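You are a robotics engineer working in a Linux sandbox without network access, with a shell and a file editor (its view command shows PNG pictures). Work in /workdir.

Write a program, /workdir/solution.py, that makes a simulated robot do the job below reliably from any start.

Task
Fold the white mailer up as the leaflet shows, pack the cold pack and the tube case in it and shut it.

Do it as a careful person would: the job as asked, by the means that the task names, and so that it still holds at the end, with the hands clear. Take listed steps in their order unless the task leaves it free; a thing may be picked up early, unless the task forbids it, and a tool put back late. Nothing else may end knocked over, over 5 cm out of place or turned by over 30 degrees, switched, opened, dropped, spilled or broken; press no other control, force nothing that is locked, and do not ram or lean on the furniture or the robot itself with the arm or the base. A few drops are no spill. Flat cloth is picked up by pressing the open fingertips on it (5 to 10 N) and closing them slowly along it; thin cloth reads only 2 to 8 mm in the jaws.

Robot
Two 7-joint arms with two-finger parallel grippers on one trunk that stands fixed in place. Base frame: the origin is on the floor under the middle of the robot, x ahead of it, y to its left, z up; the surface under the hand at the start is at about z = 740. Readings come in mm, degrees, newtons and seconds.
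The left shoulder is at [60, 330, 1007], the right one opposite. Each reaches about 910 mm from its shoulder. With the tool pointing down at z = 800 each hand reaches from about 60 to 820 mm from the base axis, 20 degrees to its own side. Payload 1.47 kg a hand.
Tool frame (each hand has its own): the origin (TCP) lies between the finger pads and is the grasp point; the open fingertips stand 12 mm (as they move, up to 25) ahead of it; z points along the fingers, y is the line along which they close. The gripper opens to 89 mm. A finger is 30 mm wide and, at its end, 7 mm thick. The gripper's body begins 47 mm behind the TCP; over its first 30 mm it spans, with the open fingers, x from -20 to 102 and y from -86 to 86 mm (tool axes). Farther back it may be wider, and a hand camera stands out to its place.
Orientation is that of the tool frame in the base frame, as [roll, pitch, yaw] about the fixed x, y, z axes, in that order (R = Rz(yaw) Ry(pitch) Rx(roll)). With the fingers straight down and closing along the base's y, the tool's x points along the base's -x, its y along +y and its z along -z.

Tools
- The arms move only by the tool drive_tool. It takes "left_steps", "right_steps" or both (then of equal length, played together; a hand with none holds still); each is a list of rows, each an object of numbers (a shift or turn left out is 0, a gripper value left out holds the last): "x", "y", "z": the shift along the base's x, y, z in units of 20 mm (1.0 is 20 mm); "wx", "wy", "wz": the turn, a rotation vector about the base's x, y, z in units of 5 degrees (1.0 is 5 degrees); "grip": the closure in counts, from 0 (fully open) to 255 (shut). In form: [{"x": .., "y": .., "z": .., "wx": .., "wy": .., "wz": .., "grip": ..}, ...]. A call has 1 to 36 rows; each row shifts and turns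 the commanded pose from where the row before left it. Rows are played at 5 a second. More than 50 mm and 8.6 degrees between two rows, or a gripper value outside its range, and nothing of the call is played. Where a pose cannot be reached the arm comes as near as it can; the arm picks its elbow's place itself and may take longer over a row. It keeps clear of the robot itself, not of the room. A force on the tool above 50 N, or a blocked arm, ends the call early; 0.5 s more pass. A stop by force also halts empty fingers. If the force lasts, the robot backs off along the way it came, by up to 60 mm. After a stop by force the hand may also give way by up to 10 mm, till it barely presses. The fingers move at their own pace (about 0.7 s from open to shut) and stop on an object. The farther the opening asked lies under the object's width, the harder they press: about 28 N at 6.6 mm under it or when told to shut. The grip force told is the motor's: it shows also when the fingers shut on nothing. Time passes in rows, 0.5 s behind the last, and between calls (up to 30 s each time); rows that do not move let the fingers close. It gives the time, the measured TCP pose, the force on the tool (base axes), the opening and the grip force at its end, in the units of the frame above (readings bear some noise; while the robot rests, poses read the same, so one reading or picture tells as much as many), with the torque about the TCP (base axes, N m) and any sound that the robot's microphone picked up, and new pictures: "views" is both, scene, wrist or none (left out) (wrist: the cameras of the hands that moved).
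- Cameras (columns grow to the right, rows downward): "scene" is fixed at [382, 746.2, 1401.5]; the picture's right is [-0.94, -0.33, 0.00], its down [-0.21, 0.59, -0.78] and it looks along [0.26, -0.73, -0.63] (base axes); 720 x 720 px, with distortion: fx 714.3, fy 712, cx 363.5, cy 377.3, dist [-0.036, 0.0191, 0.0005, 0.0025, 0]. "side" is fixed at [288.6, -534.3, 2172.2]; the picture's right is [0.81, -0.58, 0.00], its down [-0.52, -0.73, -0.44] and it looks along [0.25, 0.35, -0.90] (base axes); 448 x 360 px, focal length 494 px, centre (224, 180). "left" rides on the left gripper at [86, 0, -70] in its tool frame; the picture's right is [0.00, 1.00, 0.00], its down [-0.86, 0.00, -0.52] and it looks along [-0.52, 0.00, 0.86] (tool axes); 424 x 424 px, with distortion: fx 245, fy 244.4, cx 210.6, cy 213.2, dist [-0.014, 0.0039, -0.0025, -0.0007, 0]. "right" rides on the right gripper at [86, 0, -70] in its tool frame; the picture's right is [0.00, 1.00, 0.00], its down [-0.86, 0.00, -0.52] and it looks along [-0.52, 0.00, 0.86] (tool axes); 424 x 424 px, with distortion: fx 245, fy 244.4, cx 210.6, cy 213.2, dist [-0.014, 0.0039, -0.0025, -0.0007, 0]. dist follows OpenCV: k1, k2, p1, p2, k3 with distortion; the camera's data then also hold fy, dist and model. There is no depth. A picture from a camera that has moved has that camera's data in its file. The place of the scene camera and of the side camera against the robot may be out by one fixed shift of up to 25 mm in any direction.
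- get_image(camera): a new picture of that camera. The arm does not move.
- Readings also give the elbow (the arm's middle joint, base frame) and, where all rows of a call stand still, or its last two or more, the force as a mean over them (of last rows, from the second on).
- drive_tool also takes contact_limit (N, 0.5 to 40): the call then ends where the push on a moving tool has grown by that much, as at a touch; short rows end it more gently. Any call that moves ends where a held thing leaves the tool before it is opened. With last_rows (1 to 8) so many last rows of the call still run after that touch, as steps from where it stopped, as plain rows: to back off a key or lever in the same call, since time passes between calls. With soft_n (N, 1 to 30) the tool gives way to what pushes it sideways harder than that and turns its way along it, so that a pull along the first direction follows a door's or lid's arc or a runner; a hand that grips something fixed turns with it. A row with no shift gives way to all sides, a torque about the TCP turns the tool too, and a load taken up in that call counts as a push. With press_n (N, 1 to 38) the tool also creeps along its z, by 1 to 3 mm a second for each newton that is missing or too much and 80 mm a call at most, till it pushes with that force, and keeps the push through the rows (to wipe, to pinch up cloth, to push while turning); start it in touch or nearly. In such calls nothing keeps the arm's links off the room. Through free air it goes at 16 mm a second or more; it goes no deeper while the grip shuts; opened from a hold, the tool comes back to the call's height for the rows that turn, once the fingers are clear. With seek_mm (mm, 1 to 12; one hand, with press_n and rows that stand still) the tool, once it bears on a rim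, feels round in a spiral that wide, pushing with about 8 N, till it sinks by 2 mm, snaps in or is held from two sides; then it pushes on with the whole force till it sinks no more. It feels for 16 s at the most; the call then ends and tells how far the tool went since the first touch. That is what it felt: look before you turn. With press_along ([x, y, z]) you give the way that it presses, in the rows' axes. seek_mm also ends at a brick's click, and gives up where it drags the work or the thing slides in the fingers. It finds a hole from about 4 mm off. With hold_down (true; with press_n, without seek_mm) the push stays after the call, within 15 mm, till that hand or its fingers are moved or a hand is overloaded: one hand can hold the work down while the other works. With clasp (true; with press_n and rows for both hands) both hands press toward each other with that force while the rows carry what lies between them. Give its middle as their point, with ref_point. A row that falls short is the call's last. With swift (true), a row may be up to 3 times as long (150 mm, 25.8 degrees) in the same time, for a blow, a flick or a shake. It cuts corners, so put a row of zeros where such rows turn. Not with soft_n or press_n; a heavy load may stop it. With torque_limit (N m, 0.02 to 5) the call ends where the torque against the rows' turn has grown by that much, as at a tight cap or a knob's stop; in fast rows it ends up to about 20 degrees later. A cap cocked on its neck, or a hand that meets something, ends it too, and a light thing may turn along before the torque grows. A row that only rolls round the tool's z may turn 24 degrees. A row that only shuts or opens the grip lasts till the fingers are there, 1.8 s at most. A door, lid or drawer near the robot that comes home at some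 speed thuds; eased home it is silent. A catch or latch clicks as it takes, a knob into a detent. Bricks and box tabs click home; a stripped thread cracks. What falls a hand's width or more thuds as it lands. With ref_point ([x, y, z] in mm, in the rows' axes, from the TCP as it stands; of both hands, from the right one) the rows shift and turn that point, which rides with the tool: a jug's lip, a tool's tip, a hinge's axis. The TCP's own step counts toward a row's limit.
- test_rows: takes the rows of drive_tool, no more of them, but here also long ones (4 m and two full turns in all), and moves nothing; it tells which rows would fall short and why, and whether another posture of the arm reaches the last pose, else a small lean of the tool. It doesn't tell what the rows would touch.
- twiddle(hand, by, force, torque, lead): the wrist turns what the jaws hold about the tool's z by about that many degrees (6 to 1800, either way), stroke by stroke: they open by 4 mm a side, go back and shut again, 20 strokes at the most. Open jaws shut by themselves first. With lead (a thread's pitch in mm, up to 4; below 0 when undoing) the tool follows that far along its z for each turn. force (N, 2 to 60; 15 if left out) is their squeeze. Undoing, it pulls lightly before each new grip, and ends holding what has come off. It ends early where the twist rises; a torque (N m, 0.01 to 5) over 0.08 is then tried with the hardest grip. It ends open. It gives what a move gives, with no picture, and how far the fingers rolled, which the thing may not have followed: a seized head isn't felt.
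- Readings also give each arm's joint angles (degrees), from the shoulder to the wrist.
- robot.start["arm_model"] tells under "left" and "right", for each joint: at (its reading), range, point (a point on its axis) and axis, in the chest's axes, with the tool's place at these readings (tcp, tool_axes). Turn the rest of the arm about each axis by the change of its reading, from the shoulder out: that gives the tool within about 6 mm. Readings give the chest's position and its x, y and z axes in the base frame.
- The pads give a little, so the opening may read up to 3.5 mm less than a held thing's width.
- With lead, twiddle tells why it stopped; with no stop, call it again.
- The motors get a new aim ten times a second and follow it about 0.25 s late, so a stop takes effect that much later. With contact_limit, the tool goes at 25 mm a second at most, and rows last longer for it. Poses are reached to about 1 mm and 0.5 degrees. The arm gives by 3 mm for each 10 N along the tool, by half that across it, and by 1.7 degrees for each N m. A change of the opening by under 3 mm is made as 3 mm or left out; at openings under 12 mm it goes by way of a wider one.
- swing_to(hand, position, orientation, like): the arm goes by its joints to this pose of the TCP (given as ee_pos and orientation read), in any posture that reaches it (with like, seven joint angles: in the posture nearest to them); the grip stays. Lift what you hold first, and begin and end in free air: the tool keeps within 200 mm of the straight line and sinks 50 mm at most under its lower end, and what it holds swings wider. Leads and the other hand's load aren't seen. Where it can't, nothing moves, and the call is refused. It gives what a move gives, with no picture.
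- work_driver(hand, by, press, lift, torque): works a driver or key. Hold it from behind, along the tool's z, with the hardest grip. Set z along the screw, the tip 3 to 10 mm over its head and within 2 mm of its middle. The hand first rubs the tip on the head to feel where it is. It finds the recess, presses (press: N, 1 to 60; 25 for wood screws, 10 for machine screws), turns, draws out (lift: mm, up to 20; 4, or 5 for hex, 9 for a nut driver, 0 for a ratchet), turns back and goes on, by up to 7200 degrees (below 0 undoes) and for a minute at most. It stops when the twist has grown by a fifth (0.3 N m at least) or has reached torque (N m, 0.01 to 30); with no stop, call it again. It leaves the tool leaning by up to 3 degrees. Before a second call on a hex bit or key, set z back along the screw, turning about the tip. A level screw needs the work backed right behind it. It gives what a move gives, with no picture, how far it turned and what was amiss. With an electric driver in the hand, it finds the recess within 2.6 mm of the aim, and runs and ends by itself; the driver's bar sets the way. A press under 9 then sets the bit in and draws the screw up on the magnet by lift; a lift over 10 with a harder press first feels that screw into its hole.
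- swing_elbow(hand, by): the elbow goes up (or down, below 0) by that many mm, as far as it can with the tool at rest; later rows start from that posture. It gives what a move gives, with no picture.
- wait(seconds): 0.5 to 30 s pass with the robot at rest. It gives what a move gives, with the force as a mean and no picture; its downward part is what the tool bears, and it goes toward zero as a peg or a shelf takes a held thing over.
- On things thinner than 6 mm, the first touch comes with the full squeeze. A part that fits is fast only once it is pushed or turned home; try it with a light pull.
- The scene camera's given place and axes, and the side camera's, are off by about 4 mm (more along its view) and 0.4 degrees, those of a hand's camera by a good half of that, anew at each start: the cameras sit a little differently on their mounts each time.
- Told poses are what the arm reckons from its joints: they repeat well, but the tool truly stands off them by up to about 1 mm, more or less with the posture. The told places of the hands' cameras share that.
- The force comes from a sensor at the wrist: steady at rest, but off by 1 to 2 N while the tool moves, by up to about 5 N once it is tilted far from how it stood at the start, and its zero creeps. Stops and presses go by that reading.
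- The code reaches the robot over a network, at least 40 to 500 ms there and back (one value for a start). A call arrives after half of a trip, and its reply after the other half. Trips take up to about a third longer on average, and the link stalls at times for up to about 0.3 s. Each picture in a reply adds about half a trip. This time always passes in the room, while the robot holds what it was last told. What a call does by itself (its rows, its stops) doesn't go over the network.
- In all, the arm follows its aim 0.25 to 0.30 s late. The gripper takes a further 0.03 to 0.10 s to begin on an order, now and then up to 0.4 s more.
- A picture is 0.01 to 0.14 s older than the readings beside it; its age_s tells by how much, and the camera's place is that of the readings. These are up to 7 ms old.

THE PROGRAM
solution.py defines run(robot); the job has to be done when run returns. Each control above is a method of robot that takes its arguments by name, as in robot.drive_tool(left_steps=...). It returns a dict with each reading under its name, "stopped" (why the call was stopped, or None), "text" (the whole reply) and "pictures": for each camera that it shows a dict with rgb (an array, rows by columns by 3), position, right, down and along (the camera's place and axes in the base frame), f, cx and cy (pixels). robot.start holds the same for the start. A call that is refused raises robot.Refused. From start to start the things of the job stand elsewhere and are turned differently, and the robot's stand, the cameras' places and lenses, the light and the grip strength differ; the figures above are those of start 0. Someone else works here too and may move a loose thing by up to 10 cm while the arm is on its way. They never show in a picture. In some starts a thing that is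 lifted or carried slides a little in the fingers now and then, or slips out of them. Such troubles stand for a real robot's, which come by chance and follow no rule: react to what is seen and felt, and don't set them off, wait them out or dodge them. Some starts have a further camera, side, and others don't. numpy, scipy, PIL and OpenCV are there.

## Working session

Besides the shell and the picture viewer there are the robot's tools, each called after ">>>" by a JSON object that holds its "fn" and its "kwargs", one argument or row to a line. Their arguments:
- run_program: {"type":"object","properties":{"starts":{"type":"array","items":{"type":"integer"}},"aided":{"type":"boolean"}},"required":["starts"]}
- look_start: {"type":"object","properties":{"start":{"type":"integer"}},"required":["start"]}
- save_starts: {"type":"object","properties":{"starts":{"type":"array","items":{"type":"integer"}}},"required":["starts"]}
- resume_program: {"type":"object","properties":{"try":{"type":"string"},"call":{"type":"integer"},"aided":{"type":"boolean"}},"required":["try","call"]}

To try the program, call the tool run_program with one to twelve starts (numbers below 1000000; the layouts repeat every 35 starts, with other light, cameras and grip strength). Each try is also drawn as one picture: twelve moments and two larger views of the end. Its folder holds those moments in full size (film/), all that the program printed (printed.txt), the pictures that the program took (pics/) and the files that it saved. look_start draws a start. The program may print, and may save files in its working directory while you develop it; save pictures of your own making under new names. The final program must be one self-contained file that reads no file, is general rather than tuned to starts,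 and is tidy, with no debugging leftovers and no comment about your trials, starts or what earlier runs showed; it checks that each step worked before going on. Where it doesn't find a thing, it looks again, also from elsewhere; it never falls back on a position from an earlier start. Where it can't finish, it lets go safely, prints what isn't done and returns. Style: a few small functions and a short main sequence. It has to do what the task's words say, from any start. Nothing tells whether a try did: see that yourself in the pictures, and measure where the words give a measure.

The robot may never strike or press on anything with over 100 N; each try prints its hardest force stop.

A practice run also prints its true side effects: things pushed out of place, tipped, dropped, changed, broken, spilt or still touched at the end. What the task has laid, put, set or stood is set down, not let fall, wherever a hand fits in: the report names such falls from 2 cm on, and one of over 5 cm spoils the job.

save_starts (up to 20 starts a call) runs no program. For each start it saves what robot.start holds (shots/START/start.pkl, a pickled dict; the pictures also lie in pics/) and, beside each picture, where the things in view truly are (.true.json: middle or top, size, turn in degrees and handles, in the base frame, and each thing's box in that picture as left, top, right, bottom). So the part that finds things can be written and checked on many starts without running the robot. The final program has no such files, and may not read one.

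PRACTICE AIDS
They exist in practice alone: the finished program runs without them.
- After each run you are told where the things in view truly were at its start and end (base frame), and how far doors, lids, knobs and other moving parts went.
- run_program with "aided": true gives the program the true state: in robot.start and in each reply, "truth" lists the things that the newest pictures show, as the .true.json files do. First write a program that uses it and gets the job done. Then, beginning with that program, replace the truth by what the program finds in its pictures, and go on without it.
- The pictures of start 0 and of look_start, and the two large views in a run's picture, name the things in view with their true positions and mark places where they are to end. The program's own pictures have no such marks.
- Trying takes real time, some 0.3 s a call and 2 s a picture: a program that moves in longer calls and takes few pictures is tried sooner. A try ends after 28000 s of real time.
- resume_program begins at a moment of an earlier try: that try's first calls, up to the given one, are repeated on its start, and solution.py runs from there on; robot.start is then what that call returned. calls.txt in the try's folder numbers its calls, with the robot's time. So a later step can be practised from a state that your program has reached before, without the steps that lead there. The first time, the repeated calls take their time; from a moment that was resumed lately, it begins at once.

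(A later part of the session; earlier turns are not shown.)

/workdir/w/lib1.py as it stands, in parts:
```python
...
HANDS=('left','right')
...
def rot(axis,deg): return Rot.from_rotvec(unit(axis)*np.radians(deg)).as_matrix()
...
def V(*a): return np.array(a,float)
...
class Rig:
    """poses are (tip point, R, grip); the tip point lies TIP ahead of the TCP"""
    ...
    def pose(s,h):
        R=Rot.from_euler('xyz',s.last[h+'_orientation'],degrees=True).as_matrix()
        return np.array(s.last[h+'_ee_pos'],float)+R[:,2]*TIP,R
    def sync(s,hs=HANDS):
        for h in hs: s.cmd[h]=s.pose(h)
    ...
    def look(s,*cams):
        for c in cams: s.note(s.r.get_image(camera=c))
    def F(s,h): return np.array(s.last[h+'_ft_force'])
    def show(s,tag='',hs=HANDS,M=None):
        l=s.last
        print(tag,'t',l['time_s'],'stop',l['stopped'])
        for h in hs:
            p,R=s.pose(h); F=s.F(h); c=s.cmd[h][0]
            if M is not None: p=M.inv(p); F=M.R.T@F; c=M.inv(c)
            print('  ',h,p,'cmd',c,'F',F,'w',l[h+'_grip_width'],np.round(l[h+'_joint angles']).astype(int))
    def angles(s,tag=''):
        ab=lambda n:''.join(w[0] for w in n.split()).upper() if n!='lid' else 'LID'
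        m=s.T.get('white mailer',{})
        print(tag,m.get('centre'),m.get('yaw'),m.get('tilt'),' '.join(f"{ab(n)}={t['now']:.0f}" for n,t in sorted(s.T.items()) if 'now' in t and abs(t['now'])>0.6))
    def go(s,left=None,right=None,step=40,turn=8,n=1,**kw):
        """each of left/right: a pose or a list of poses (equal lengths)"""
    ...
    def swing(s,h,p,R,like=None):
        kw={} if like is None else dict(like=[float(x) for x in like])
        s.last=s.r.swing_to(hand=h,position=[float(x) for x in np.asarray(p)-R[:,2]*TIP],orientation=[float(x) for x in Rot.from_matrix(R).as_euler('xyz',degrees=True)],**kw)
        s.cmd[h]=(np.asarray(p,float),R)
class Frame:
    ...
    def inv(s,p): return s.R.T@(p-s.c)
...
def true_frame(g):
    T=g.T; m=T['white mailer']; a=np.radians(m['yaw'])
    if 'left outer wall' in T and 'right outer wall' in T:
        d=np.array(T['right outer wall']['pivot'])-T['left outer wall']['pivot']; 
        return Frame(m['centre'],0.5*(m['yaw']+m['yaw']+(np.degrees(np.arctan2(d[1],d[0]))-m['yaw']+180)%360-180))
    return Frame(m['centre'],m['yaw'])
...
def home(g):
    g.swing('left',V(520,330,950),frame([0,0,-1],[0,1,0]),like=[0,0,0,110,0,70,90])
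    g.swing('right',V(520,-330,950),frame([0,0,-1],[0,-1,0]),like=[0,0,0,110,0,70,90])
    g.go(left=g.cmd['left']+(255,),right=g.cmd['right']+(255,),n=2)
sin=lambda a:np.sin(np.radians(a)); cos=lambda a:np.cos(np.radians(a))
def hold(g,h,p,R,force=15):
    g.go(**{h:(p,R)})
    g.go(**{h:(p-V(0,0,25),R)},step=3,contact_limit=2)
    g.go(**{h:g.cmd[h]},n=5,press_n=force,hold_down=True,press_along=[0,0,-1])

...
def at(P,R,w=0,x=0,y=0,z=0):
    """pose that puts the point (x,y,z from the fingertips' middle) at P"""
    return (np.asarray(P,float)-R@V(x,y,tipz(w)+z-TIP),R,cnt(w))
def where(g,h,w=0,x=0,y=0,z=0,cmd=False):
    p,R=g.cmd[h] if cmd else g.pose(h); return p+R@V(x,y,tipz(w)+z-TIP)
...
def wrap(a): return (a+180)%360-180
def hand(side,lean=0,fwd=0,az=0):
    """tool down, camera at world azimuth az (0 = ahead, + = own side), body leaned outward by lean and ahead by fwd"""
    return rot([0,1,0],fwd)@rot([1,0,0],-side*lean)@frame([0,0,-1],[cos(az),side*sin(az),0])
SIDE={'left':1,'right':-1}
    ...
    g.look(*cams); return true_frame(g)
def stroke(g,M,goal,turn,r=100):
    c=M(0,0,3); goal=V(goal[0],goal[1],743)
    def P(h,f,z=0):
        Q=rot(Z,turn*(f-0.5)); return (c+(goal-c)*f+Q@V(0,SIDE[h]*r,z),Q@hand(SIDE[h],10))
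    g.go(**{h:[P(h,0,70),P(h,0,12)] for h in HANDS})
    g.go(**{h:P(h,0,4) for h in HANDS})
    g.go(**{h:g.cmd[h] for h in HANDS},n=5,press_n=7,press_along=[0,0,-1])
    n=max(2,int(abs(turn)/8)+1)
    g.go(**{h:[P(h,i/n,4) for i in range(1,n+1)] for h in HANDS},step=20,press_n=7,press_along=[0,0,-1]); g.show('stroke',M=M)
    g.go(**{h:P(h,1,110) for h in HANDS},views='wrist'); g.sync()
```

>>> {"fn": "run_program", "kwargs": {
  "starts": [3],
  "aided": true
}}

```text
start 3: the program ran to its end; ended at 48 s after 19 calls; force stops 1, the hardest at 50 N; side effects: none; picture: runs/016_start3/film.png
truly, at the start (base frame, mm): white mailer middle [531.0, 42.0, 741.0], turned -79.0 degrees; cold pack middle [663.0, 307.0, 748.0], turned -65.0 degrees; white mailer inside top [535.0, 43.0, 743.0], turned -79.0 degrees; tube case middle [711.0, -303.0, 751.0], turned -125.0 degrees
truly, at the end (base frame, mm): white mailer middle [518.0, -4.0, 742.0], turned 10.0 degrees; cold pack middle [649.0, 329.0, 748.0], turned -79.0 degrees; white mailer inside top [517.0, 0.0, 743.0], turned 10.0 degrees; tube case middle [711.0, -303.0, 751.0], turned -125.0 degrees; white mailer lid middle [489.0, 163.0, 742.0], turned to 0.0 degrees (shut 90.0, open 0.0); white mailer front wall middle [532.0, -88.0, 742.0], turned to 0.0 degrees (shut 90.0, open 0.0); white mailer right lid wing middle [593.0, 181.0, 742.0], turned to 0.4 degrees (shut 90.0, open 0.0); white mailer back wall middle [503.0, 81.0, 741.0], turned to -0.0 degrees (shut 90.0, open 0.0); white mailer right back ear middle [616.0, 98.0, 742.0], turned to 0.6 degrees (shut 90.0, open 0.0); white mailer tuck flap middle [476.0, 242.0, 742.0], turned to 0.0 degrees (shut 90.0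, open 0.0); white mailer left front ear middle [420.0, -106.0, 742.0], turned to 1.1 degrees (shut 90.0, open 0.0); white mailer right front ear middle [644.0, -67.0, 742.0], turned to 0.3 degrees (shut 90.0, open 0.0); white mailer left lid wing middle [385.0, 146.0, 742.0], turned to 0.3 degrees (shut 90.0, open 0.0); white mailer left back ear middle [391.0, 60.0, 742.0], turned to 0.6 degrees (shut 90.0, open 0.0); white mailer right outer wall middle [641.0, 17.0, 742.0], turned to 0.0 degrees (shut 90.0, open 0.0); white mailer left outer wall middle [395.0, -25.0, 742.0], turned to 0.1 degrees (shut 90.0, open 0.0)
truly, parts that move: white mailer left inner wall turns from 90 (shut) to 0 (open) degrees: 0 at the start, 0 to 0 on the way, -0 at the end; white mailer left wall top turns from 90 (shut) to 0 (open) degrees: 0 at the start, -0.1 to 0 on the way, -0.1 at the end; white mailer left outer wall turns from 90 (shut) to 0 (open) degrees: -0 at the start, -0 to 0.1 on the way, 0.1 at the end; white mailer left back ear turns from 90 (shut) to 0 (open) degrees: 0 at the start, 0 to 0.6 on the way, 0.6 at the end; white mailer left front ear turns from 90 (shut) to 0 (open) degrees: -0 at the start, -0 to 1.1 on the way, 1.1 at the end; white mailer left lid wing turns from 90 (shut) to 0 (open) degrees: 0 at the start, 0 to 0.3 on the way, 0.3 at the end; white mailer back wall turns from 90 (shut) to 0 (open) degrees: -0 at the start, -0 to -0 on the way, -0 at the end; white mailer lid turns from 90 (shut) to 0 (open) degrees: -0 at the start, -0 to -0 on the way, 0 at the end
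stroke t 19.0 stop None
   left [-42.5 -61.9   3.6] cmd [-41.9 -64.9   7. ] F [-3.5  1.8  7.4] w 0.0 [ 33  17   0 137   8  16  70]
   right [125.3  47.    3.5] cmd [123.9  46.9   7. ] F [ 1.9 -0.8  5. ] w 0.0 [ -3  48  32  90 -18  54 -13]
 [529.0, 7.0, 742.0] -29.0 0 
stroke t 31.3 stop None
   left [-88.3  23.5   3.5] cmd [-91.9  21.9   7. ] F [0.9 2.3 6.4] w 0.0 [ 45  18 -11 136  18  16  64]
   right [100.6 -33.6   3.5] cmd [100.4 -33.2   7. ] F [-0.9 -2.3  5.3] w 0.0 [ -7  50  38  89 -23  55 -10]
 [518.0, -9.0, 741.0] 5.0 0 
STOP stopped in row 3 (right hand): the force on the tool passed its limit at 50 N (the readings are from after the stop); the commanded pose is now the measured one
stroke t 41.4 stop stopped in row 3 (right hand): the force on the tool passed its limit at 50 N (the readings are from after the stop); the commanded pose is now the measured one
   left [69.2 75.8  4.1] cmd [69.2 75.8  4.1] F [-0.5  0.1  1.9] w 0.0 [ 28  37  -6  99  18  47 -24]
   right [-62.  -74.    3.9] cmd [-62.  -74.    3.9] F [-1.6  0.   3.3] w 0.0 [ -4  19  31 137 -15  18  73]
 [518.0, -4.0, 742.0] 10.0 0 LFE=1
```

```bash
cd /workdir; cat runs/016_start3/calls.txt | cut -c1-260; ls runs/016_start3 runs/016_start3/film
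```

```text
1 2.0 s swing_to
2 4.9 s swing_to
3 7.6 s drive_tool
4 12.5 s drive_tool
5 13.7 s drive_tool
6 15.7 s drive_tool
7 19.0 s drive_tool
8 20.7 s drive_tool
9 24.8 s drive_tool
10 25.9 s drive_tool
11 27.9 s drive_tool
12 31.3 s drive_tool
13 33.0 s drive_tool
14 36.9 s drive_tool
15 38.0 s drive_tool
16 40.0 s drive_tool
17 41.4 s drive_tool
18 44.3 s drive_tool
19 46.8 s drive_tool
runs/016_start3:
calls.txt
film
film.png
pics
printed.txt
solution.py

runs/016_start3/film:
00_0s.png
01_8s.png
02_14s.png
03_14s.png
04_19s.png
05_25s.png
06_31s.png
07_37s.png
08_44s.png
09_44s.png
10_47s.png
11_48s.png
```

View /workdir/runs/016_start3/film.png

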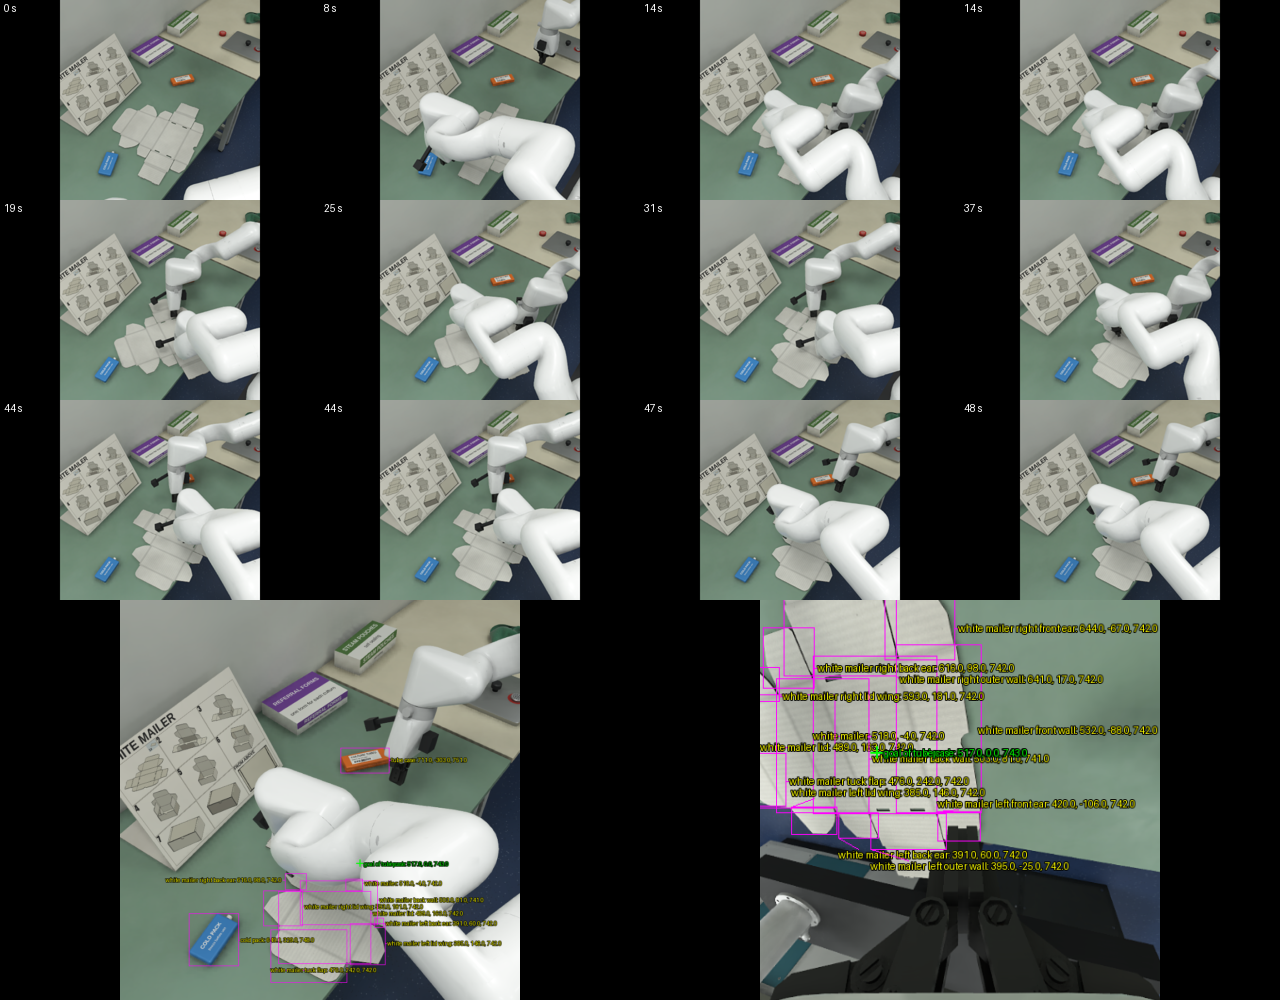

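```bash
cd /workdir; cat w/lib1.py > solution.py; cat >> solution.py <<'EOF'

def run(robot):
    g=Rig(robot); M=true_frame(g); home(g); sgn=-1
    for N,step,lean,press in ((7,15,10,1),(7,4,10,1),(7,4,0,1),(15,4,0,1),(15,15,0,1),(7,15,0,0),(7,4,0,0)):
        R=hand(1,lean); p=M(0,0,3)
        g.go(left=[(p+V(0,0,40),R),(p+V(0,0,5),R)])
        g.go(left=g.cmd['left'],n=5,press_n=N,press_along=[0,0,-1],**({} if press else dict(hold_down=True))); f0=g.F('left'); p0=g.pose('left')[0]
        g.go(left=(p+V(0,sgn*60,5),R),step=step,**(dict(press_n=N,press_along=[0,0,-1]) if press else {})); f1=g.F('left'); p1=g.pose('left')[0]
        g.go(left=(p+V(0,sgn*60,60),R),views='wrist'); g.sync()
        M2=Frame(g.T['white mailer']['centre'],g.T['white mailer']['yaw'])
        print(N,step,lean,press,'F',f0,f1,'finger',p1-p0,'blank',M2.c-M.c,M2.yaw-M.yaw); M=M2; sgn=-sgn
EOF
```

```text
(no output)
```

>>> {"fn": "run_program", "kwargs": {
  "starts": [3],
  "aided": true
}}

```text
start 3: the program ran to its end; ended at 66 s after 31 calls; force stops 0; side effects: none; picture: runs/017_start3/film.png
truly, at the start (base frame, mm): white mailer middle [531.0, 42.0, 741.0], turned -79.0 degrees; cold pack middle [663.0, 307.0, 748.0], turned -65.0 degrees; white mailer inside top [535.0, 43.0, 743.0], turned -79.0 degrees; tube case middle [711.0, -303.0, 751.0], turned -125.0 degrees
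truly, at the end (base frame, mm): white mailer middle [554.0, 1.0, 742.0], turned -79.0 degrees; cold pack middle [663.0, 307.0, 748.0], turned -65.0 degrees; white mailer inside top [558.0, 2.0, 743.0], turned -79.0 degrees; tube case middle [711.0, -303.0, 751.0], turned -125.0 degrees; white mailer front wall middle [470.0, -15.0, 742.0], turned to 0.1 degrees (shut 90.0, open 0.0); white mailer back wall middle [638.0, 18.0, 741.0], turned to -0.0 degrees (shut 90.0, open 0.0); white mailer right outer wall middle [578.0, -122.0, 742.0], turned to 0.0 degrees (shut 90.0, open 0.0); white mailer right front ear middle [493.0, -127.0, 742.0], turned to 0.0 degrees (shut 90.0, open 0.0); white mailer right back ear middle [658.0, -94.0, 742.0], turned to 0.0 degrees (shut 90.0, open 0.0); white mailer right wall top middle [585.0, -156.0, 742.0], turned to 0.0 degrees (shut 90.0, open 0.0); white mailer left outer wall middle [530.0, 124.0, 742.0], turned to 0.0 degrees (shut 90.0, open 0.0); white mailer left front ear middle [449.0, 96.0, 742.0], turned to 0.0 degrees (shut 90.0, open 0.0); white mailer left back ear middle [614.0, 129.0, 742.0], turned to 0.0 degrees (shut 90.0, open 0.0); white mailer right inner wall middle [591.0, -189.0, 742.0], turned to 0.0 degrees (shut 90.0, open 0.0); white mailer lid middle [720.0, 34.0, 742.0], turned to 0.0 degrees (shut 90.0, open 0.0); white mailer left wall top middle [523.0, 158.0, 742.0], turned to 0.0 degrees (shut 90.0, open 0.0)
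truly, parts that move: white mailer left inner wall turns from 90 (shut) to 0 (open) degrees: 0 at the start, 0 to 0 on the way, 0 at the end; white mailer left wall top turns from 90 (shut) to 0 (open) degrees: 0 at the start, 0 to 0 on the way, 0 at the end; white mailer left outer wall turns from 90 (shut) to 0 (open) degrees: -0 at the start, -0 to 0.2 on the way, 0 at the end; white mailer left back ear turns from 90 (shut) to 0 (open) degrees: 0 at the start, 0 to 0 on the way, 0 at the end; white mailer left front ear turns from 90 (shut) to 0 (open) degrees: -0 at the start, -0 to -0 on the way, 0 at the end; white mailer left lid wing turns from 90 (shut) to 0 (open) degrees: 0 at the start, 0 to 0.2 on the way, 0.2 at the end; white mailer back wall turns from 90 (shut) to 0 (open) degrees: -0 at the start, -0 to -0 on the way, -0 at the end; white mailer lid turns from 90 (shut) to 0 (open) degrees: -0 at the start, -0 to -0 on the way, 0 at the end
7 15 10 1 F [-2.3  0.8  7.7] [-0.7  3.   6.6] finger [  0.  -58.7  -0. ] blank [  4. -36.   0.] 2.0
7 4 10 1 F [-2.1  1.1  6.7] [-0.9 -2.9  6.9] finger [ 0.6 57.9  0.3] blank [ 5. 35.  0.] -1.0
7 4 0 1 F [-3.   1.8  9. ] [-0.9  2.5  6.4] finger [ -1.  -59.5   0. ] blank [  3. -34.   0.] 0.0
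15 4 0 1 F [-4.4  2.9 15.5] [-2.1 -6.1 15.8] finger [ 0.7 52.4  0.1] blank [ 4. 29.  0.] -1.0
15 15 0 1 F [-4.4  3.3 15.9] [-0.5  4.6 11.8] finger [  2.  -58.3   0.2] blank [  4. -36.   0.] 1.0
7 15 0 0 F [-2.3  1.4  7.4] [-0.7 -2.7  6.4] finger [-0.3 57.7  0.1] blank [ 1. 34.  0.] -2.0
7 4 0 0 F [-2.3  1.2  8.5] [0.4 3.7 9.2] finger [ -0.4 -58.9  -0.2] blank [  2. -33.   0.] 1.0
```

```bash
cd /workdir
cat w/lib1.py > solution.py; cat >> solution.py <<'EOF'

def run(robot):
    g=Rig(robot); g.show('s'); c=V(518,-9,743); goal=V(530,0,743); turn=85
    def P(h,f,z=0):
        Q=rot(Z,turn*(f-0.5)); return (c+(goal-c)*f+Q@V(0,SIDE[h]*100,z),Q@hand(SIDE[h],10))
    for h in HANDS: g.cmd[h]=P(h,0,4)
    for i in range(1,4):
        g.go(**{h:P(h,i/11,4) for h in HANDS},step=20,press_n=7,press_along=[0,0,-1]); g.show(i); print(g.last['right_elbow'],g.last['right_moment'])
    g.look('right','left')
EOF
```

```text
(no output)
```

>>> {"fn": "resume_program", "kwargs": {
  "try": "016_start3",
  "call": 16,
  "aided": true
}}

```text
start 3: the program ran to its end; ended at 45 s after 5 calls; force stops 0; side effects: mailer front is still touched; mailer back is still touched; picture: runs/018_start3/film.png
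truly, at the start (base frame, mm): white mailer middle [531.0, 42.0, 741.0], turned -79.0 degrees; cold pack middle [663.0, 307.0, 748.0], turned -65.0 degrees; white mailer inside top [535.0, 43.0, 743.0], turned -79.0 degrees; tube case middle [711.0, -303.0, 751.0], turned -125.0 degrees
truly, at the end (base frame, mm): white mailer middle [520.0, -4.0, 741.0], turned 17.0 degrees; cold pack middle [649.0, 329.0, 748.0], turned -79.0 degrees; white mailer inside top [519.0, 0.0, 743.0], turned 17.0 degrees; tube case middle [711.0, -303.0, 751.0], turned -125.0 degrees; white mailer right back ear middle [604.0, 109.0, 742.0], turned to 0.6 degrees (shut 90.0, open 0.0); white mailer left front ear middle [436.0, -118.0, 742.0], turned to 0.5 degrees (shut 90.0, open 0.0); white mailer front wall middle [545.0, -86.0, 741.0], turned to -0.0 degrees (shut 90.0, open 0.0); white mailer back wall middle [495.0, 78.0, 741.0], turned to -0.0 degrees (shut 90.0, open 0.0); white mailer right outer wall middle [640.0, 32.0, 742.0], turned to 0.0 degrees (shut 90.0, open 0.0); white mailer right lid wing middle [571.0, 189.0, 742.0], turned to 0.4 degrees (shut 90.0, open 0.0); white mailer left outer wall middle [400.0, -41.0, 742.0], turned to 0.1 degrees (shut 90.0, open 0.0); white mailer lid middle [470.0, 158.0, 741.0], turned to 0.0 degrees (shut 90.0, open 0.0); white mailer right wall top middle [673.0, 42.0, 742.0], turned to 0.0 degrees (shut 90.0, open 0.0); white mailer left wall top middle [367.0, -51.0, 742.0], turned to -0.0 degrees (shut 90.0, open 0.0); white mailer right inner wall middle [706.0, 52.0, 742.0], turned to 0.0 degrees (shut 90.0, open 0.0); white mailer left inner wall middle [334.0, -61.0, 742.0], turned to -0.0 degrees (shut 90.0, open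 0.0)
truly, parts that move: white mailer left inner wall turns from 90 (shut) to 0 (open) degrees: 0 at the start, 0 to 0 on the way, -0 at the end; white mailer left wall top turns from 90 (shut) to 0 (open) degrees: 0 at the start, 0 to 0 on the way, -0 at the end; white mailer left outer wall turns from 90 (shut) to 0 (open) degrees: -0 at the start, -0 to 0.1 on the way, 0.1 at the end; white mailer left back ear turns from 90 (shut) to 0 (open) degrees: 0 at the start, 0 to 0.6 on the way, 0.6 at the end; white mailer left front ear turns from 90 (shut) to 0 (open) degrees: -0 at the start, -0 to 0.5 on the way, 0.5 at the end; white mailer left lid wing turns from 90 (shut) to 0 (open) degrees: 0 at the start, 0 to 0.3 on the way, 0.3 at the end; white mailer back wall turns from 90 (shut) to 0 (open) degrees: -0 at the start, -0 to -0 on the way, -0 at the end; white mailer lid turns from 90 (shut) to 0 (open) degrees: -0 at the start, -0 to -0 on the way, 0 at the end
s t 40.0 stop None
   left [586.8  63.9 743.3] cmd [586.8  63.9 743.3] F [-2.4  0.6  7. ] w 0.0 [ 27  40  -5  94  16  51 -30]
   right [451.4 -82.2 743.3] cmd [451.4 -82.2 743.3] F [-2.3 -1.5  7.5] w 0.0 [  2  18  27 139 -16  16  85]
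1 t 41.2 stop None
   left [579.6  72.2 743.4] cmd [576.1  74.  747. ] F [ 1.8 -1.4  4.9] w 0.0 [ 28  38  -6  99  18  47 -24]
   right [462.  -88.  743.4] cmd [462.1 -90.3 747. ] F [-2.5  1.1  6.3] w 0.0 [ -3  19  31 137 -16  18  74]
[201.0, -310.9, 1268.1] [0.0, 0.04, -0.04]
2 t 42.3 stop None
   left [570.2  80.4 743.5] cmd [565.7  81.7 747. ] F [ 3.4 -0.5  5.7] w 0.0 [ 29  35  -7 104  20  43 -19]
   right [474.5 -94.7 743.4] cmd [474.7 -96.4 747. ] F [-3.5  0.   8.1] w 0.0 [ -8  22  34 135 -15  20  64]
[211.0, -322.0, 1263.1] [0.0, 0.05, 0.01]
3 t 43.6 stop None
   left [558.6  86.3 743.3] cmd [554.4  87.8 747. ] F [ 2.9 -0.2  5.8] w 0.0 [ 30  32  -8 109  22  40 -12]
   right [ 487.8 -100.1  743.5] cmd [ 488.2 -100.9  747. ] F [-4.1 -0.5  7.9] w 0.0 [-11  24  36 132 -16  22  55]
[221.0, -331.1, 1256.8] [-0.04, 0.05, 0.02]
```

```bash
cd /workdir; python3 - <<'EOF'
s=open('w/lib1.py').read()
i=s.index('def stroke')
s=s[:i]+'''def stroke(g,M,shift,turn,r=95,N=5):
    c=M(0,0,3); shift=V(shift[0],shift[1],0)
    def P(h,f,z=0):
        Q=rot(Z,turn*(f-0.5)); return (c+shift*f+Q@V(0,SIDE[h]*r,z),Q@hand(SIDE[h],10))
    g.go(**{h:[P(h,0,70),P(h,0,12),P(h,0,3)] for h in HANDS})
    g.go(**{h:g.cmd[h] for h in HANDS},n=4,press_n=N,press_along=[0,0,-1])
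    n=max(2,int(abs(turn)/6)+1)
    g.go(**{h:[P(h,i/n,3) for i in range(1,n+1)] for h in HANDS},step=12,press_n=N,press_along=[0,0,-1])
    g.go(**{h:(g.cmd[h][0]+V(0,0,110),g.cmd[h][1]) for h in HANDS},views='wrist'); g.sync()
def TM(g): return Frame(g.T['white mailer']['centre'],g.T['white mailer']['yaw'])
'''
open('w/lib1.py','w').write(s)
EOF
cat w/lib1.py > solution.py; cat >> solution.py <<'EOF'

def run(robot):
    g=Rig(robot); M=true_frame(g); home(g)
    for k in range(7):
        d=wrap(90-M.yaw); s=V(530,0,740)-M.c
        if abs(d)<1.5 and np.linalg.norm(s)<8: break
        stroke(g,M,s/0.6,np.clip(d/0.55,-100,100)); g.angles(); M=TM(g)
    g.go(**{h:(V(530,SIDE[h]*150,900),hand(SIDE[h],15)) for h in HANDS},views='both'); g.show()
EOF
```

```text
(no output)
```

>>> {"fn": "run_program", "kwargs": {
  "starts": [3],
  "aided": true
}}

```text
start 3: the program ran to its end; ended at 83 s after 32 calls; force stops 3, the hardest at 50 N; side effects: none; picture: runs/019_start3/film.png
truly, at the start (base frame, mm): white mailer middle [531.0, 42.0, 741.0], turned -79.0 degrees; cold pack middle [663.0, 307.0, 748.0], turned -65.0 degrees; white mailer inside top [535.0, 43.0, 743.0], turned -79.0 degrees; tube case middle [711.0, -303.0, 751.0], turned -125.0 degrees
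truly, at the end (base frame, mm): white mailer middle [533.0, 1.0, 742.0], turned 91.0 degrees; cold pack middle [660.0, 317.0, 748.0], turned -70.0 degrees; white mailer inside top [529.0, 1.0, 743.0], turned 91.0 degrees; tube case middle [711.0, -303.0, 751.0], turned -125.0 degrees; white mailer left wall top middle [534.0, -158.0, 742.0], turned to 0.1 degrees (shut 90.0, open 0.0); white mailer right wall top middle [531.0, 161.0, 742.0], turned to 0.2 degrees (shut 90.0, open 0.0); white mailer right outer wall middle [531.0, 126.0, 742.0], turned to 0.0 degrees (shut 90.0, open 0.0); white mailer left outer wall middle [534.0, -124.0, 742.0], turned to -0.0 degrees (shut 90.0, open 0.0); white mailer left inner wall middle [535.0, -193.0, 742.0], turned to 0.0 degrees (shut 90.0, open 0.0); white mailer right inner wall middle [530.0, 196.0, 742.0], turned to 0.1 degrees (shut 90.0, open 0.0); white mailer left back ear middle [450.0, -113.0, 742.0], turned to 0.5 degrees (shut 90.0, open 0.0); white mailer right back ear middle [447.0, 114.0, 742.0], turned to 0.5 degrees (shut 90.0, open 0.0); white mailer right front ear middle [615.0, 116.0, 742.0], turned to 0.2 degrees (shut 90.0, open 0.0); white mailer left front ear middle [618.0, -111.0, 742.0], turned to 0.2 degrees (shut 90.0, open 0.0); white mailer left lid wing middle [364.0, -106.0, 742.0], turned to 0.4 degrees (shut 90.0, open 0.0); white mailer right lid wing middle [362.0, 105.0, 742.0], turned to 0.4 degrees (shut 90.0, open 0.0)
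truly, parts that move: white mailer left inner wall turns from 90 (shut) to 0 (open) degrees: 0 at the start, 0 to 0 on the way, 0 at the end; white mailer left wall top turns from 90 (shut) to 0 (open) degrees: 0 at the start, 0 to 0.1 on the way, 0.1 at the end; white mailer left outer wall turns from 90 (shut) to 0 (open) degrees: -0 at the start, -0 to -0 on the way, -0 at the end; white mailer left back ear turns from 90 (shut) to 0 (open) degrees: 0 at the start, 0 to 0.5 on the way, 0.5 at the end; white mailer left front ear turns from 90 (shut) to 0 (open) degrees: -0 at the start, -0 to 0.6 on the way, 0.2 at the end; white mailer left lid wing turns from 90 (shut) to 0 (open) degrees: 0 at the start, 0 to 0.4 on the way, 0.4 at the end; white mailer back wall turns from 90 (shut) to 0 (open) degrees: -0 at the start, -0 to 0.1 on the way, 0.1 at the end; white mailer lid turns from 90 (shut) to 0 (open) degrees: -0 at the start, -0 to -0 on the way, -0 at the end
STOP stopped in row 17 (right hand): the force on the tool passed its limit at 50 N (the readings are from after the stop); the commanded pose is now the measured one
 [517.0, 11.0, 742.0] -49.0 0 
 [518.0, -7.0, 742.0] -12.0 0 
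 [507.0, -11.0, 742.0] 21.0 0 
STOP stopped in row 4 (right hand): the force on the tool passed its limit at 50 N (the readings are from after the stop); the commanded pose is now the measured one
 [513.0, -8.0, 741.0] 27.0 0 
STOP stopped in row 7 (right hand): the force on the tool passed its limit at 50 N (the readings are from after the stop); the commanded pose is now the measured one
 [522.0, 0.0, 741.0] 44.0 0 
 [524.0, 4.0, 742.0] 83.0 0 
 [533.0, 1.0, 742.0] 91.0 0 
 t 82.6 stop None
   left [529.9 150.  900.2] cmd [530. 150. 900.] F [ 0.  -0.1 -0.4] w 0.0 [ 47   7 -33 118  23  54   1]
   right [ 529.8 -150.2  899.7] cmd [ 530. -150.  900.] F [ 0.2 -0.1 -0.5] w 0.0 [-57  22  77 120  -9  51  24]
```

```bash
cd /workdir
cat >> w/lib1.py <<'EOF'
LIKE={'left':[-20,20,0,110,0,70,0],'right':[20,20,0,110,0,70,0]}
def HR(M,s,lean=0,fwd=0,az=0):
    """s=+1: the hand on the mailer's +u side; as hand() with 'ahead' = -v"""
    return rot(Z,M.yaw-90)@hand(s,lean,fwd,az)
def A(g,*names):
    ab=lambda n:''.join(w[0] for w in n.split()).upper() if n!='lid' else 'LID'
    return ' '.join(f"{ab(n)}={t['now']:.0f}" for n,t in sorted(g.T.items()) if 'now' in t and abs(t['now'])>1.2 and (not names or ab(n) in names))
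EOF
cat w/lib1.py > solution.py; cat >> solution.py <<'EOF'

def run(robot):
    g=Rig(robot); M=Frame((533,1),91)
    RH=HR(M,-1,30,15); RL=HR(M,1,50,0,-90)
    g.swing('right',M(-120,-20,130),RH,like=LIKE['right']); g.swing('left',M(200,250,110),RL,like=[-60,0,0,120,0,70,-60]); g.show()
    hold(g,'right',M(-40,-15,18),RH,20); g.show('hold',['right'],M)
    def P(a,r=195,u=50,off=-45): return (M(u,54+r*cos(a)-off*sin(a),1.5+r*sin(a)+off*cos(a)),RL)
    g.go(left=[P(0,u=130),P(0)])
    off=lambda a:-45+33*sin(min(a,90))
    a0=0
    for a in (10,20,30,45,60,90,110,130,110,100,90,80,60,40):
        g.go(left=[P(b,off=off(b)) for b in np.linspace(a0,a,1+int(abs(a-a0)/5))[1:]]+[P(a,off=off(a))]*3); a0=a
        F=M.R.T@g.F('left'); g.T={}; g.look('scene'); print(a,F,A(g),g.T.get('white mailer',{}).get('tilt'))
    g.show()
EOF
```

```text
(no output)
```

>>> {"fn": "resume_program", "kwargs": {
  "try": "019_start3",
  "call": 32,
  "aided": true
}}

```text
start 3: the program ran to its end; ended at 137 s after 34 calls; force stops 3, the hardest at 50 N; side effects: mailer is still touched; picture: runs/020_start3/film.png
truly, at the start (base frame, mm): white mailer middle [531.0, 42.0, 741.0], turned -79.0 degrees; cold pack middle [663.0, 307.0, 748.0], turned -65.0 degrees; white mailer inside top [535.0, 43.0, 743.0], turned -79.0 degrees; tube case middle [711.0, -303.0, 751.0], turned -125.0 degrees
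truly, at the end (base frame, mm): white mailer middle [559.0, -7.0, 741.0], turned 72.0 degrees; cold pack middle [660.0, 317.0, 748.0], turned -70.0 degrees; white mailer inside top [555.0, -6.0, 743.0], turned 72.0 degrees; tube case middle [711.0, -303.0, 751.0], turned -125.0 degrees; white mailer front wall middle [640.0, -34.0, 742.0], turned to 0.6 degrees (shut 90.0, open 0.0); white mailer left outer wall middle [520.0, -126.0, 742.0], turned to 0.3 degrees (shut 90.0, open 0.0); white mailer back wall middle [490.0, 16.0, 767.0], turned to 52.5 degrees (shut 90.0, open 0.0); white mailer left front ear middle [603.0, -142.0, 742.0], turned to 1.2 degrees (shut 90.0, open 0.0); white mailer tuck flap middle [405.0, 44.0, 904.0], turned to 1.4 degrees (shut 90.0, open 0.0); white mailer left back ear middle [455.0, -93.0, 765.0], turned to -0.6 degrees (shut 90.0, open 0.0); white mailer left wall top middle [509.0, -159.0, 742.0], turned to 0.7 degrees (shut 90.0, open 0.0); white mailer lid middle [445.0, 30.0, 836.0], turned to 5.3 degrees (shut 90.0, open 0.0); white mailer left inner wall middle [498.0, -192.0, 742.0], turned to 0.0 degrees (shut 90.0, open 0.0); white mailer left lid wing middle [411.0, -69.0, 836.0], turned to -1.3 degrees (shut 90.0, open 0.0); white mailer right outer wall middle [598.0, 111.0, 742.0], turned to 0.2 degrees (shut 90.0, open 0.0); white mailer right front ear middle [675.0, 74.0, 742.0], turned to 0.4 degrees (shut 90.0, open 0.0)
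truly, parts that move: white mailer left inner wall turns from 90 (shut) to 0 (open) degrees: 0 at the start, 0 to 0 on the way, 0 at the end; white mailer left wall top turns from 90 (shut) to 0 (open) degrees: 0 at the start, 0 to 0.7 on the way, 0.7 at the end; white mailer left outer wall turns from 90 (shut) to 0 (open) degrees: -0 at the start, -0 to 2.7 on the way, 0.3 at the end; white mailer left back ear turns from 90 (shut) to 0 (open) degrees: 0 at the start, -0.7 to 0.5 on the way, -0.6 at the end; white mailer left front ear turns from 90 (shut) to 0 (open) degrees: -0 at the start, -0 to 2.6 on the way, 1.2 at the end; white mailer left lid wing turns from 90 (shut) to 0 (open) degrees: 0 at the start, -11.7 to 0.4 on the way, -1.3 at the end; white mailer back wall turns from 90 (shut) to 0 (open) degrees: -0 at the start, -0 to 104 on the way, 52.5 at the end; white mailer lid turns from 90 (shut) to 0 (open) degrees: -0 at the start, -0.3 to 17.3 on the way, 5.3 at the end
 t 90.0 stop None
   left [280.4 196.3 850.2] cmd [279.5 196.6 850. ] F [ 0.1  0.5 -0.1] w 0.0 [   7  -33  -21  173   47   58 -131]
   right [ 555.3 -118.2  869.7] cmd [ 555.1 -118.6  870. ] F [-0.1  0.1 -0.1] w 0.0 [ -4  25  16 102  28  66   0]
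hold t 95.8 stop None
   right [-39.6 -18.    6.1] cmd [-39.4 -15.1   9.6] F [-4.7  5.9 19.8] w 1.4 [  3  40  18 101  30  48  -1]
10 [ 1.  -0.4 -0.6] BW=3 LID=2 0
20 [ 2.5  0.9 -0.9] BW=11 LID=8 0
30 [ 2.  -0.1 -1.5] BW=20 LID=12 TF=2 0
45 [ 1.8  1.8 -0.3] BW=36 LID=11 TF=2 0
60 [ 2.9  0.4 -1.9] BW=52 LID=11 TF=2 0
90 [5.8 1.8 0.1] BW=84 LFE=2 LOW=2 LID=9 2
110 [10.9  5.4  4.9] BW=98 LFE=3 LLW=-4 LOW=3 LID=12 TF=5 3
130 [3.9 3.1 6.6] BW=104 LLW=-12 LID=17 TF=3 0
110 [0.4 0.2 0.3] BW=91 LLW=-1 LID=9 TF=2 0
100 [ 0.2 -0.  -0.3] BW=82 LLW=-1 LID=8 TF=2 0
90 [0.4 0.2 0. ] BW=74 LLW=-1 LID=7 TF=2 0
80 [ 0.7 -0.2 -0.3] BW=66 LLW=-1 LID=6 TF=2 0
60 [ 0.3 -0.2 -0.1] BW=52 LLW=-1 LID=5 TF=2 0
40 [ 0.4 -0.2  0. ] BW=52 LLW=-1 LID=5 TF=1 0
 t 136.4 stop None
   left [313.4  46.9 849.3] cmd [313.5  47.2 848.6] F [0.2 0.4 0. ] w 0.0 [  71  -22  -40  163   80   28 -131]
   right [557.2 -40.4 746. ] cmd [548.8 -38.1 749.6] F [ 0.5 -4.7 20.2] w 1.7 [  3  40  18 101  30  47  -1]
```

```bash
cd /workdir; cat w/lib1.py > solution.py; cat >> solution.py <<'EOF'

def run(robot):
    g=Rig(robot); M=Frame((533,1),91)
    RH=HR(M,-1,35,0); RL=HR(M,1,0,0,90)
    g.swing('right',M(-120,0,130),RH,like=LIKE['right']); g.swing('left',M(235,0,110),RL,like=[0,20,0,110,0,70,90])
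    hold(g,'right',M(-60,0,18),RH,20)
    def P(u,z,R=RL): return at(M(u,0,z),R,0,-15)
    g.go(left=[P(232,25),P(232,5)]); g.go(left=P(232,-5),step=2,contact_limit=2); z0=M.inv(where(g,'left',0,-15,cmd=True))[2]+0.5
    g.go(left=[P(232,z0),P(222,z0),P(216,z0)],step=5)
    g.go(left=[P(93+122*cos(a),z0+129*sin(a)-max(0,a-35)*0.5) for a in range(5,61,5)],step=12)
    def rep(tag):
        g.go(left=g.cmd['left'],n=3); F=M.R.T@g.F('left'); g.T={}; g.look('right'); print(tag,F,A(g),g.last['time_s'])
    rep('60')
    g.go(left=[P(130,80),P(100,70),P(95,50)],step=12); rep('90')
    def Q(a,r=50): return P(93+r*cos(a)+1.5*sin(a),1.5+r*sin(a)-1.5*cos(a))
    def back(a,tag):
        g.go(left=[Q(b) for b in range(a,89,-10)]+[P(130,80),P(220,90)],step=15); rep(tag)
        g.go(left=[P(130,80),P(100,70),P(95,50)],step=20)
    back(90,'rest'); rep('90 again')
    robot.wait(seconds=15); rep('90 held'); back(90,'rest')
    for a in (110,130,150,170):
        g.go(left=[Q(b) for b in range(90,a+1,10)],step=10); rep(a); back(a,'rest')
    g.go(left=[P(130,80),P(220,90)]); rep('rest'); robot.wait(seconds=20); rep('later')
EOF
```

```text
(no output)
```

>>> {"fn": "resume_program", "kwargs": {
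  "try": "019_start3",
  "call": 32,
  "aided": true
}}

```text
start 3: the program ran to its end; ended at 232 s after 61 calls; force stops 0; side effects: mailer is still touched; picture: runs/021_start3/film.png
truly, at the start (base frame, mm): white mailer middle [531.0, 42.0, 741.0], turned -79.0 degrees; cold pack middle [663.0, 307.0, 748.0], turned -65.0 degrees; white mailer inside top [535.0, 43.0, 743.0], turned -79.0 degrees; tube case middle [711.0, -303.0, 751.0], turned -125.0 degrees
truly, at the end (base frame, mm): white mailer middle [536.0, 3.0, 741.0], turned 91.0 degrees; cold pack middle [660.0, 317.0, 748.0], turned -70.0 degrees; white mailer inside top [532.0, 3.0, 743.0], turned 91.0 degrees; tube case middle [711.0, -303.0, 751.0], turned -125.0 degrees; white mailer left outer wall middle [538.0, -122.0, 742.0], turned to 0.1 degrees (shut 90.0, open 0.0); white mailer left wall top middle [538.0, -157.0, 742.0], turned to 0.1 degrees (shut 90.0, open 0.0); white mailer left front ear middle [622.0, -110.0, 742.0], turned to 0.2 degrees (shut 90.0, open 0.0); white mailer left back ear middle [454.0, -112.0, 742.0], turned to 0.4 degrees (shut 90.0, open 0.0); white mailer right inner wall middle [534.0, 163.0, 787.0], turned to 5.1 degrees (shut 90.0, open 0.0); white mailer front wall middle [621.0, 4.0, 742.0], turned to 0.1 degrees (shut 90.0, open 0.0); white mailer back wall middle [450.0, 2.0, 742.0], turned to 0.1 degrees (shut 90.0, open 0.0); white mailer left inner wall middle [539.0, -191.0, 742.0], turned to -0.0 degrees (shut 90.0, open 0.0); white mailer right wall top middle [534.0, 159.0, 753.0], turned to 71.3 degrees (shut 90.0, open 0.0); white mailer right outer wall middle [534.0, 128.0, 746.0], turned to 7.5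 degrees (shut 90.0, open 0.0); white mailer left lid wing middle [368.0, -105.0, 742.0], turned to 0.4 degrees (shut 90.0, open 0.0); white mailer right back ear middle [450.0, 115.0, 742.0], turned to 0.5 degrees (shut 90.0, open 0.0)
truly, parts that move: white mailer left wall top turns from 90 (shut) to 0 (open) degrees: 0.1 at the start, 0.1 to 0.1 on the way, 0.1 at the end; white mailer right wall top turns from 90 (shut) to 0 (open) degrees: 0.2 at the start, 0 to 129.7 on the way, 71.3 at the end; white mailer right outer wall turns from 90 (shut) to 0 (open) degrees: 0 at the start, 0 to 32.1 on the way, 7.5 at the end; white mailer left outer wall turns from 90 (shut) to 0 (open) degrees: -0 at the start, -0 to 0.1 on the way, 0.1 at the end; white mailer left inner wall turns from 90 (shut) to 0 (open) degrees: 0 at the start, 0 to 0 on the way, -0 at the end; white mailer right inner wall turns from 90 (shut) to 0 (open) degrees: 0.1 at the start, 0.1 to 17.6 on the way, 5.1 at the end; white mailer left back ear turns from 90 (shut) to 0 (open) degrees: 0.5 at the start, 0.4 to 0.5 on the way, 0.4 at the end; white mailer right back ear turns from 90 (shut) to 0 (open) degrees: 0.5 at the start, 0.5 to 0.5 on the way, 0.5 at the end
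60 [ 1.3 -0.5  0.2] RIW=17 ROW=32 RWT=38 105.6
90 [ 0.7 -0.1  0.7] RIW=15 ROW=23 RWT=123 110.2
rest [-0.1 -0.3 -0.1] RIW=6 ROW=14 RWT=68 115.6
90 again [ 0.4 -0.   0.5] RIW=12 ROW=16 RWT=127 120.5
90 held [ 0.7 -0.2  0.6] RIW=12 ROW=16 RWT=127 138.5
rest [-0.1 -0.1  0. ] RIW=6 ROW=14 RWT=76 144.0
110 [0.1 0.2 0.6] RIW=11 ROW=14 RWT=130 151.2
rest [ 0.1 -0.  -0.3] RIW=6 ROW=7 RWT=77 157.1
130 [ 0.4  0.1 -0.1] RIW=6 ROW=7 RWT=77 163.9
rest [ 0.1 -0.   0.1] RIW=5 ROW=7 RWT=72 170.9
150 [ 0.2  0.2 -0.1] RIW=5 ROW=7 RWT=72 179.9
rest [ 0.   0.  -0.2] RIW=5 ROW=7 RWT=72 186.7
170 [0.2 0.3 0. ] RIW=5 ROW=7 RWT=72 194.5
rest [ 0.1  0.2 -0.1] RIW=5 ROW=7 RWT=71 201.5
rest [0.1 0.2 0.1] RIW=5 ROW=7 RWT=71 208.3
later [-0.1  0.2 -0.1] RIW=5 ROW=8 RWT=71 231.3
```

```bash
cd /workdir
cat w/lib1.py > solution.py; cat >> solution.py <<'EOF'

def run(robot):
    g=Rig(robot); M=Frame((533,1),91)
    RH=HR(M,-1,30,15); RL=HR(M,1,50,0,-90)
    g.swing('right',M(-120,-20,130),RH,like=LIKE['right']); g.swing('left',M(200,250,110),RL,like=[-60,0,0,120,0,70,-60])
    hold(g,'right',M(-20,-25,18),RH,20)
    off=lambda a:-45+33*sin(min(a,90))
    def P(a,r=195,u=30): o=off(a); return (M(u,54+r*cos(a)-o*sin(a),1.5+r*sin(a)+o*cos(a)),RL)
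    g.go(left=[P(0,u=130),P(0)]); st=[0]
    def to(a,tag=''):
        g.go(left=[P(b) for b in np.linspace(st[0],a,1+int(abs(a-st[0])/5))[1:]]+[P(a)]*3); st[0]=a
        F=M.R.T@g.F('left'); g.T={}; g.look('scene'); print(a,F,A(g),g.T.get('white mailer',{}).get('tilt'),g.T.get('white mailer',{}).get('yaw'))
    to(65)
    R2=HR(M,-1,35,0); g.go(right=[(M(-30,-30,40),RH),(M(-150,0,40),R2)]); g.sync(['right']); hold(g,'right',M(-150,0,18),R2,20)
    for a in (90,120,60,140,70,160,70,175,70): to(a)
    g.show()
EOF
```

```text
(no output)
```

>>> {"fn": "resume_program", "kwargs": {
  "try": "019_start3",
  "call": 32,
  "aided": true
}}

```text
start 3: the program ran to its end; ended at 156 s after 30 calls; force stops 0; side effects: mailer is still touched; picture: runs/022_start3/film.png
truly, at the start (base frame, mm): white mailer middle [531.0, 42.0, 741.0], turned -79.0 degrees; cold pack middle [663.0, 307.0, 748.0], turned -65.0 degrees; white mailer inside top [535.0, 43.0, 743.0], turned -79.0 degrees; tube case middle [711.0, -303.0, 751.0], turned -125.0 degrees
truly, at the end (base frame, mm): white mailer middle [583.0, -75.0, 741.0], turned 86.0 degrees; cold pack middle [660.0, 317.0, 748.0], turned -70.0 degrees; white mailer inside top [579.0, -75.0, 743.0], turned 86.0 degrees; tube case middle [711.0, -303.0, 751.0], turned -125.0 degrees; white mailer left back ear middle [494.0, -183.0, 753.0], turned to 0.4 degrees (shut 90.0, open 0.0); white mailer left outer wall middle [575.0, -200.0, 742.0], turned to 0.1 degrees (shut 90.0, open 0.0); white mailer left wall top middle [572.0, -235.0, 742.0], turned to 0.1 degrees (shut 90.0, open 0.0); white mailer back wall middle [500.0, -70.0, 754.0], turned to 22.3 degrees (shut 90.0, open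 0.0); white mailer left inner wall middle [570.0, -269.0, 742.0], turned to 0.1 degrees (shut 90.0, open 0.0); white mailer left front ear middle [659.0, -194.0, 742.0], turned to 0.3 degrees (shut 90.0, open 0.0); white mailer left lid wing middle [415.0, -170.0, 785.0], turned to 0.4 degrees (shut 90.0, open 0.0); white mailer front wall middle [668.0, -81.0, 742.0], turned to 1.0 degrees (shut 90.0, open 0.0); white mailer right lid wing middle [429.0, 40.0, 785.0], turned to 0.9 degrees (shut 90.0, open 0.0); white mailer lid middle [422.0, -65.0, 785.0], turned to -0.3 degrees (shut 90.0, open 0.0); white mailer tuck flap middle [348.0, -60.0, 816.0], turned to 0.9 degrees (shut 90.0, open 0.0); white mailer right back ear middle [508.0, 44.0, 753.0], turned to 0.4 degrees (shut 90.0, open 0.0)
truly, parts that move: white mailer left wall top turns from 90 (shut) to 0 (open) degrees: 0.1 at the start, 0.1 to 0.1 on the way, 0.1 at the end; white mailer right wall top turns from 90 (shut) to 0 (open) degrees: 0.2 at the start, -0.1 to 0.2 on the way, -0.1 at the end; white mailer right outer wall turns from 90 (shut) to 0 (open) degrees: 0 at the start, 0 to 0.5 on the way, 0.1 at the end; white mailer left outer wall turns from 90 (shut) to 0 (open) degrees: -0 at the start, -0 to 0.1 on the way, 0.1 at the end; white mailer left inner wall turns from 90 (shut) to 0 (open) degrees: 0 at the start, 0 to 0.1 on the way, 0.1 at the end; white mailer right inner wall turns from 90 (shut) to 0 (open) degrees: 0.1 at the start, -0.1 to 0.1 on the way, -0.1 at the end; white mailer left back ear turns from 90 (shut) to 0 (open) degrees: 0.5 at the start, 0.4 to 0.5 on the way, 0.4 at the end; white mailer right back ear turns from 90 (shut) to 0 (open) degrees: 0.5 at the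 start, 0.4 to 0.5 on the way, 0.4 at the end
65 [3.8 1.5 0. ] BW=56 LID=11 TF=3 0 104.0
90 [ 0.4 -0.1 -0.2] BW=22 0 86.0
120 [ 0.4 -0.3 -0.1] BW=22 0 86.0
60 [ 0.5 -0.5 -0.1] BW=22 0 86.0
140 [ 0.3 -0.2 -0.1] BW=22 0 86.0
70 [ 0.5 -0.1  0.1] BW=22 0 86.0
160 [ 0.4 -0.   0.1] BW=22 0 86.0
70 [ 0.4 -0.1  0.1] BW=22 0 86.0
175 [ 0.6 -0.   0. ] BW=22 0 86.0
70 [0.7 0.1 0. ] BW=22 0 86.0
 t 155.6 stop None
   left [398.4  29.3 920.2] cmd [398.7  28.7 920. ] F [-0.1  0.7  0. ] w 0.0 [  75  -18  -48  147   60   36 -112]
   right [ 539.6 -148.2  743.9] cmd [ 536.2 -148.6  746.4] F [-2.2 -0.6 18.9] w 0.7 [-14  29  24 122  44  34 -33]
```

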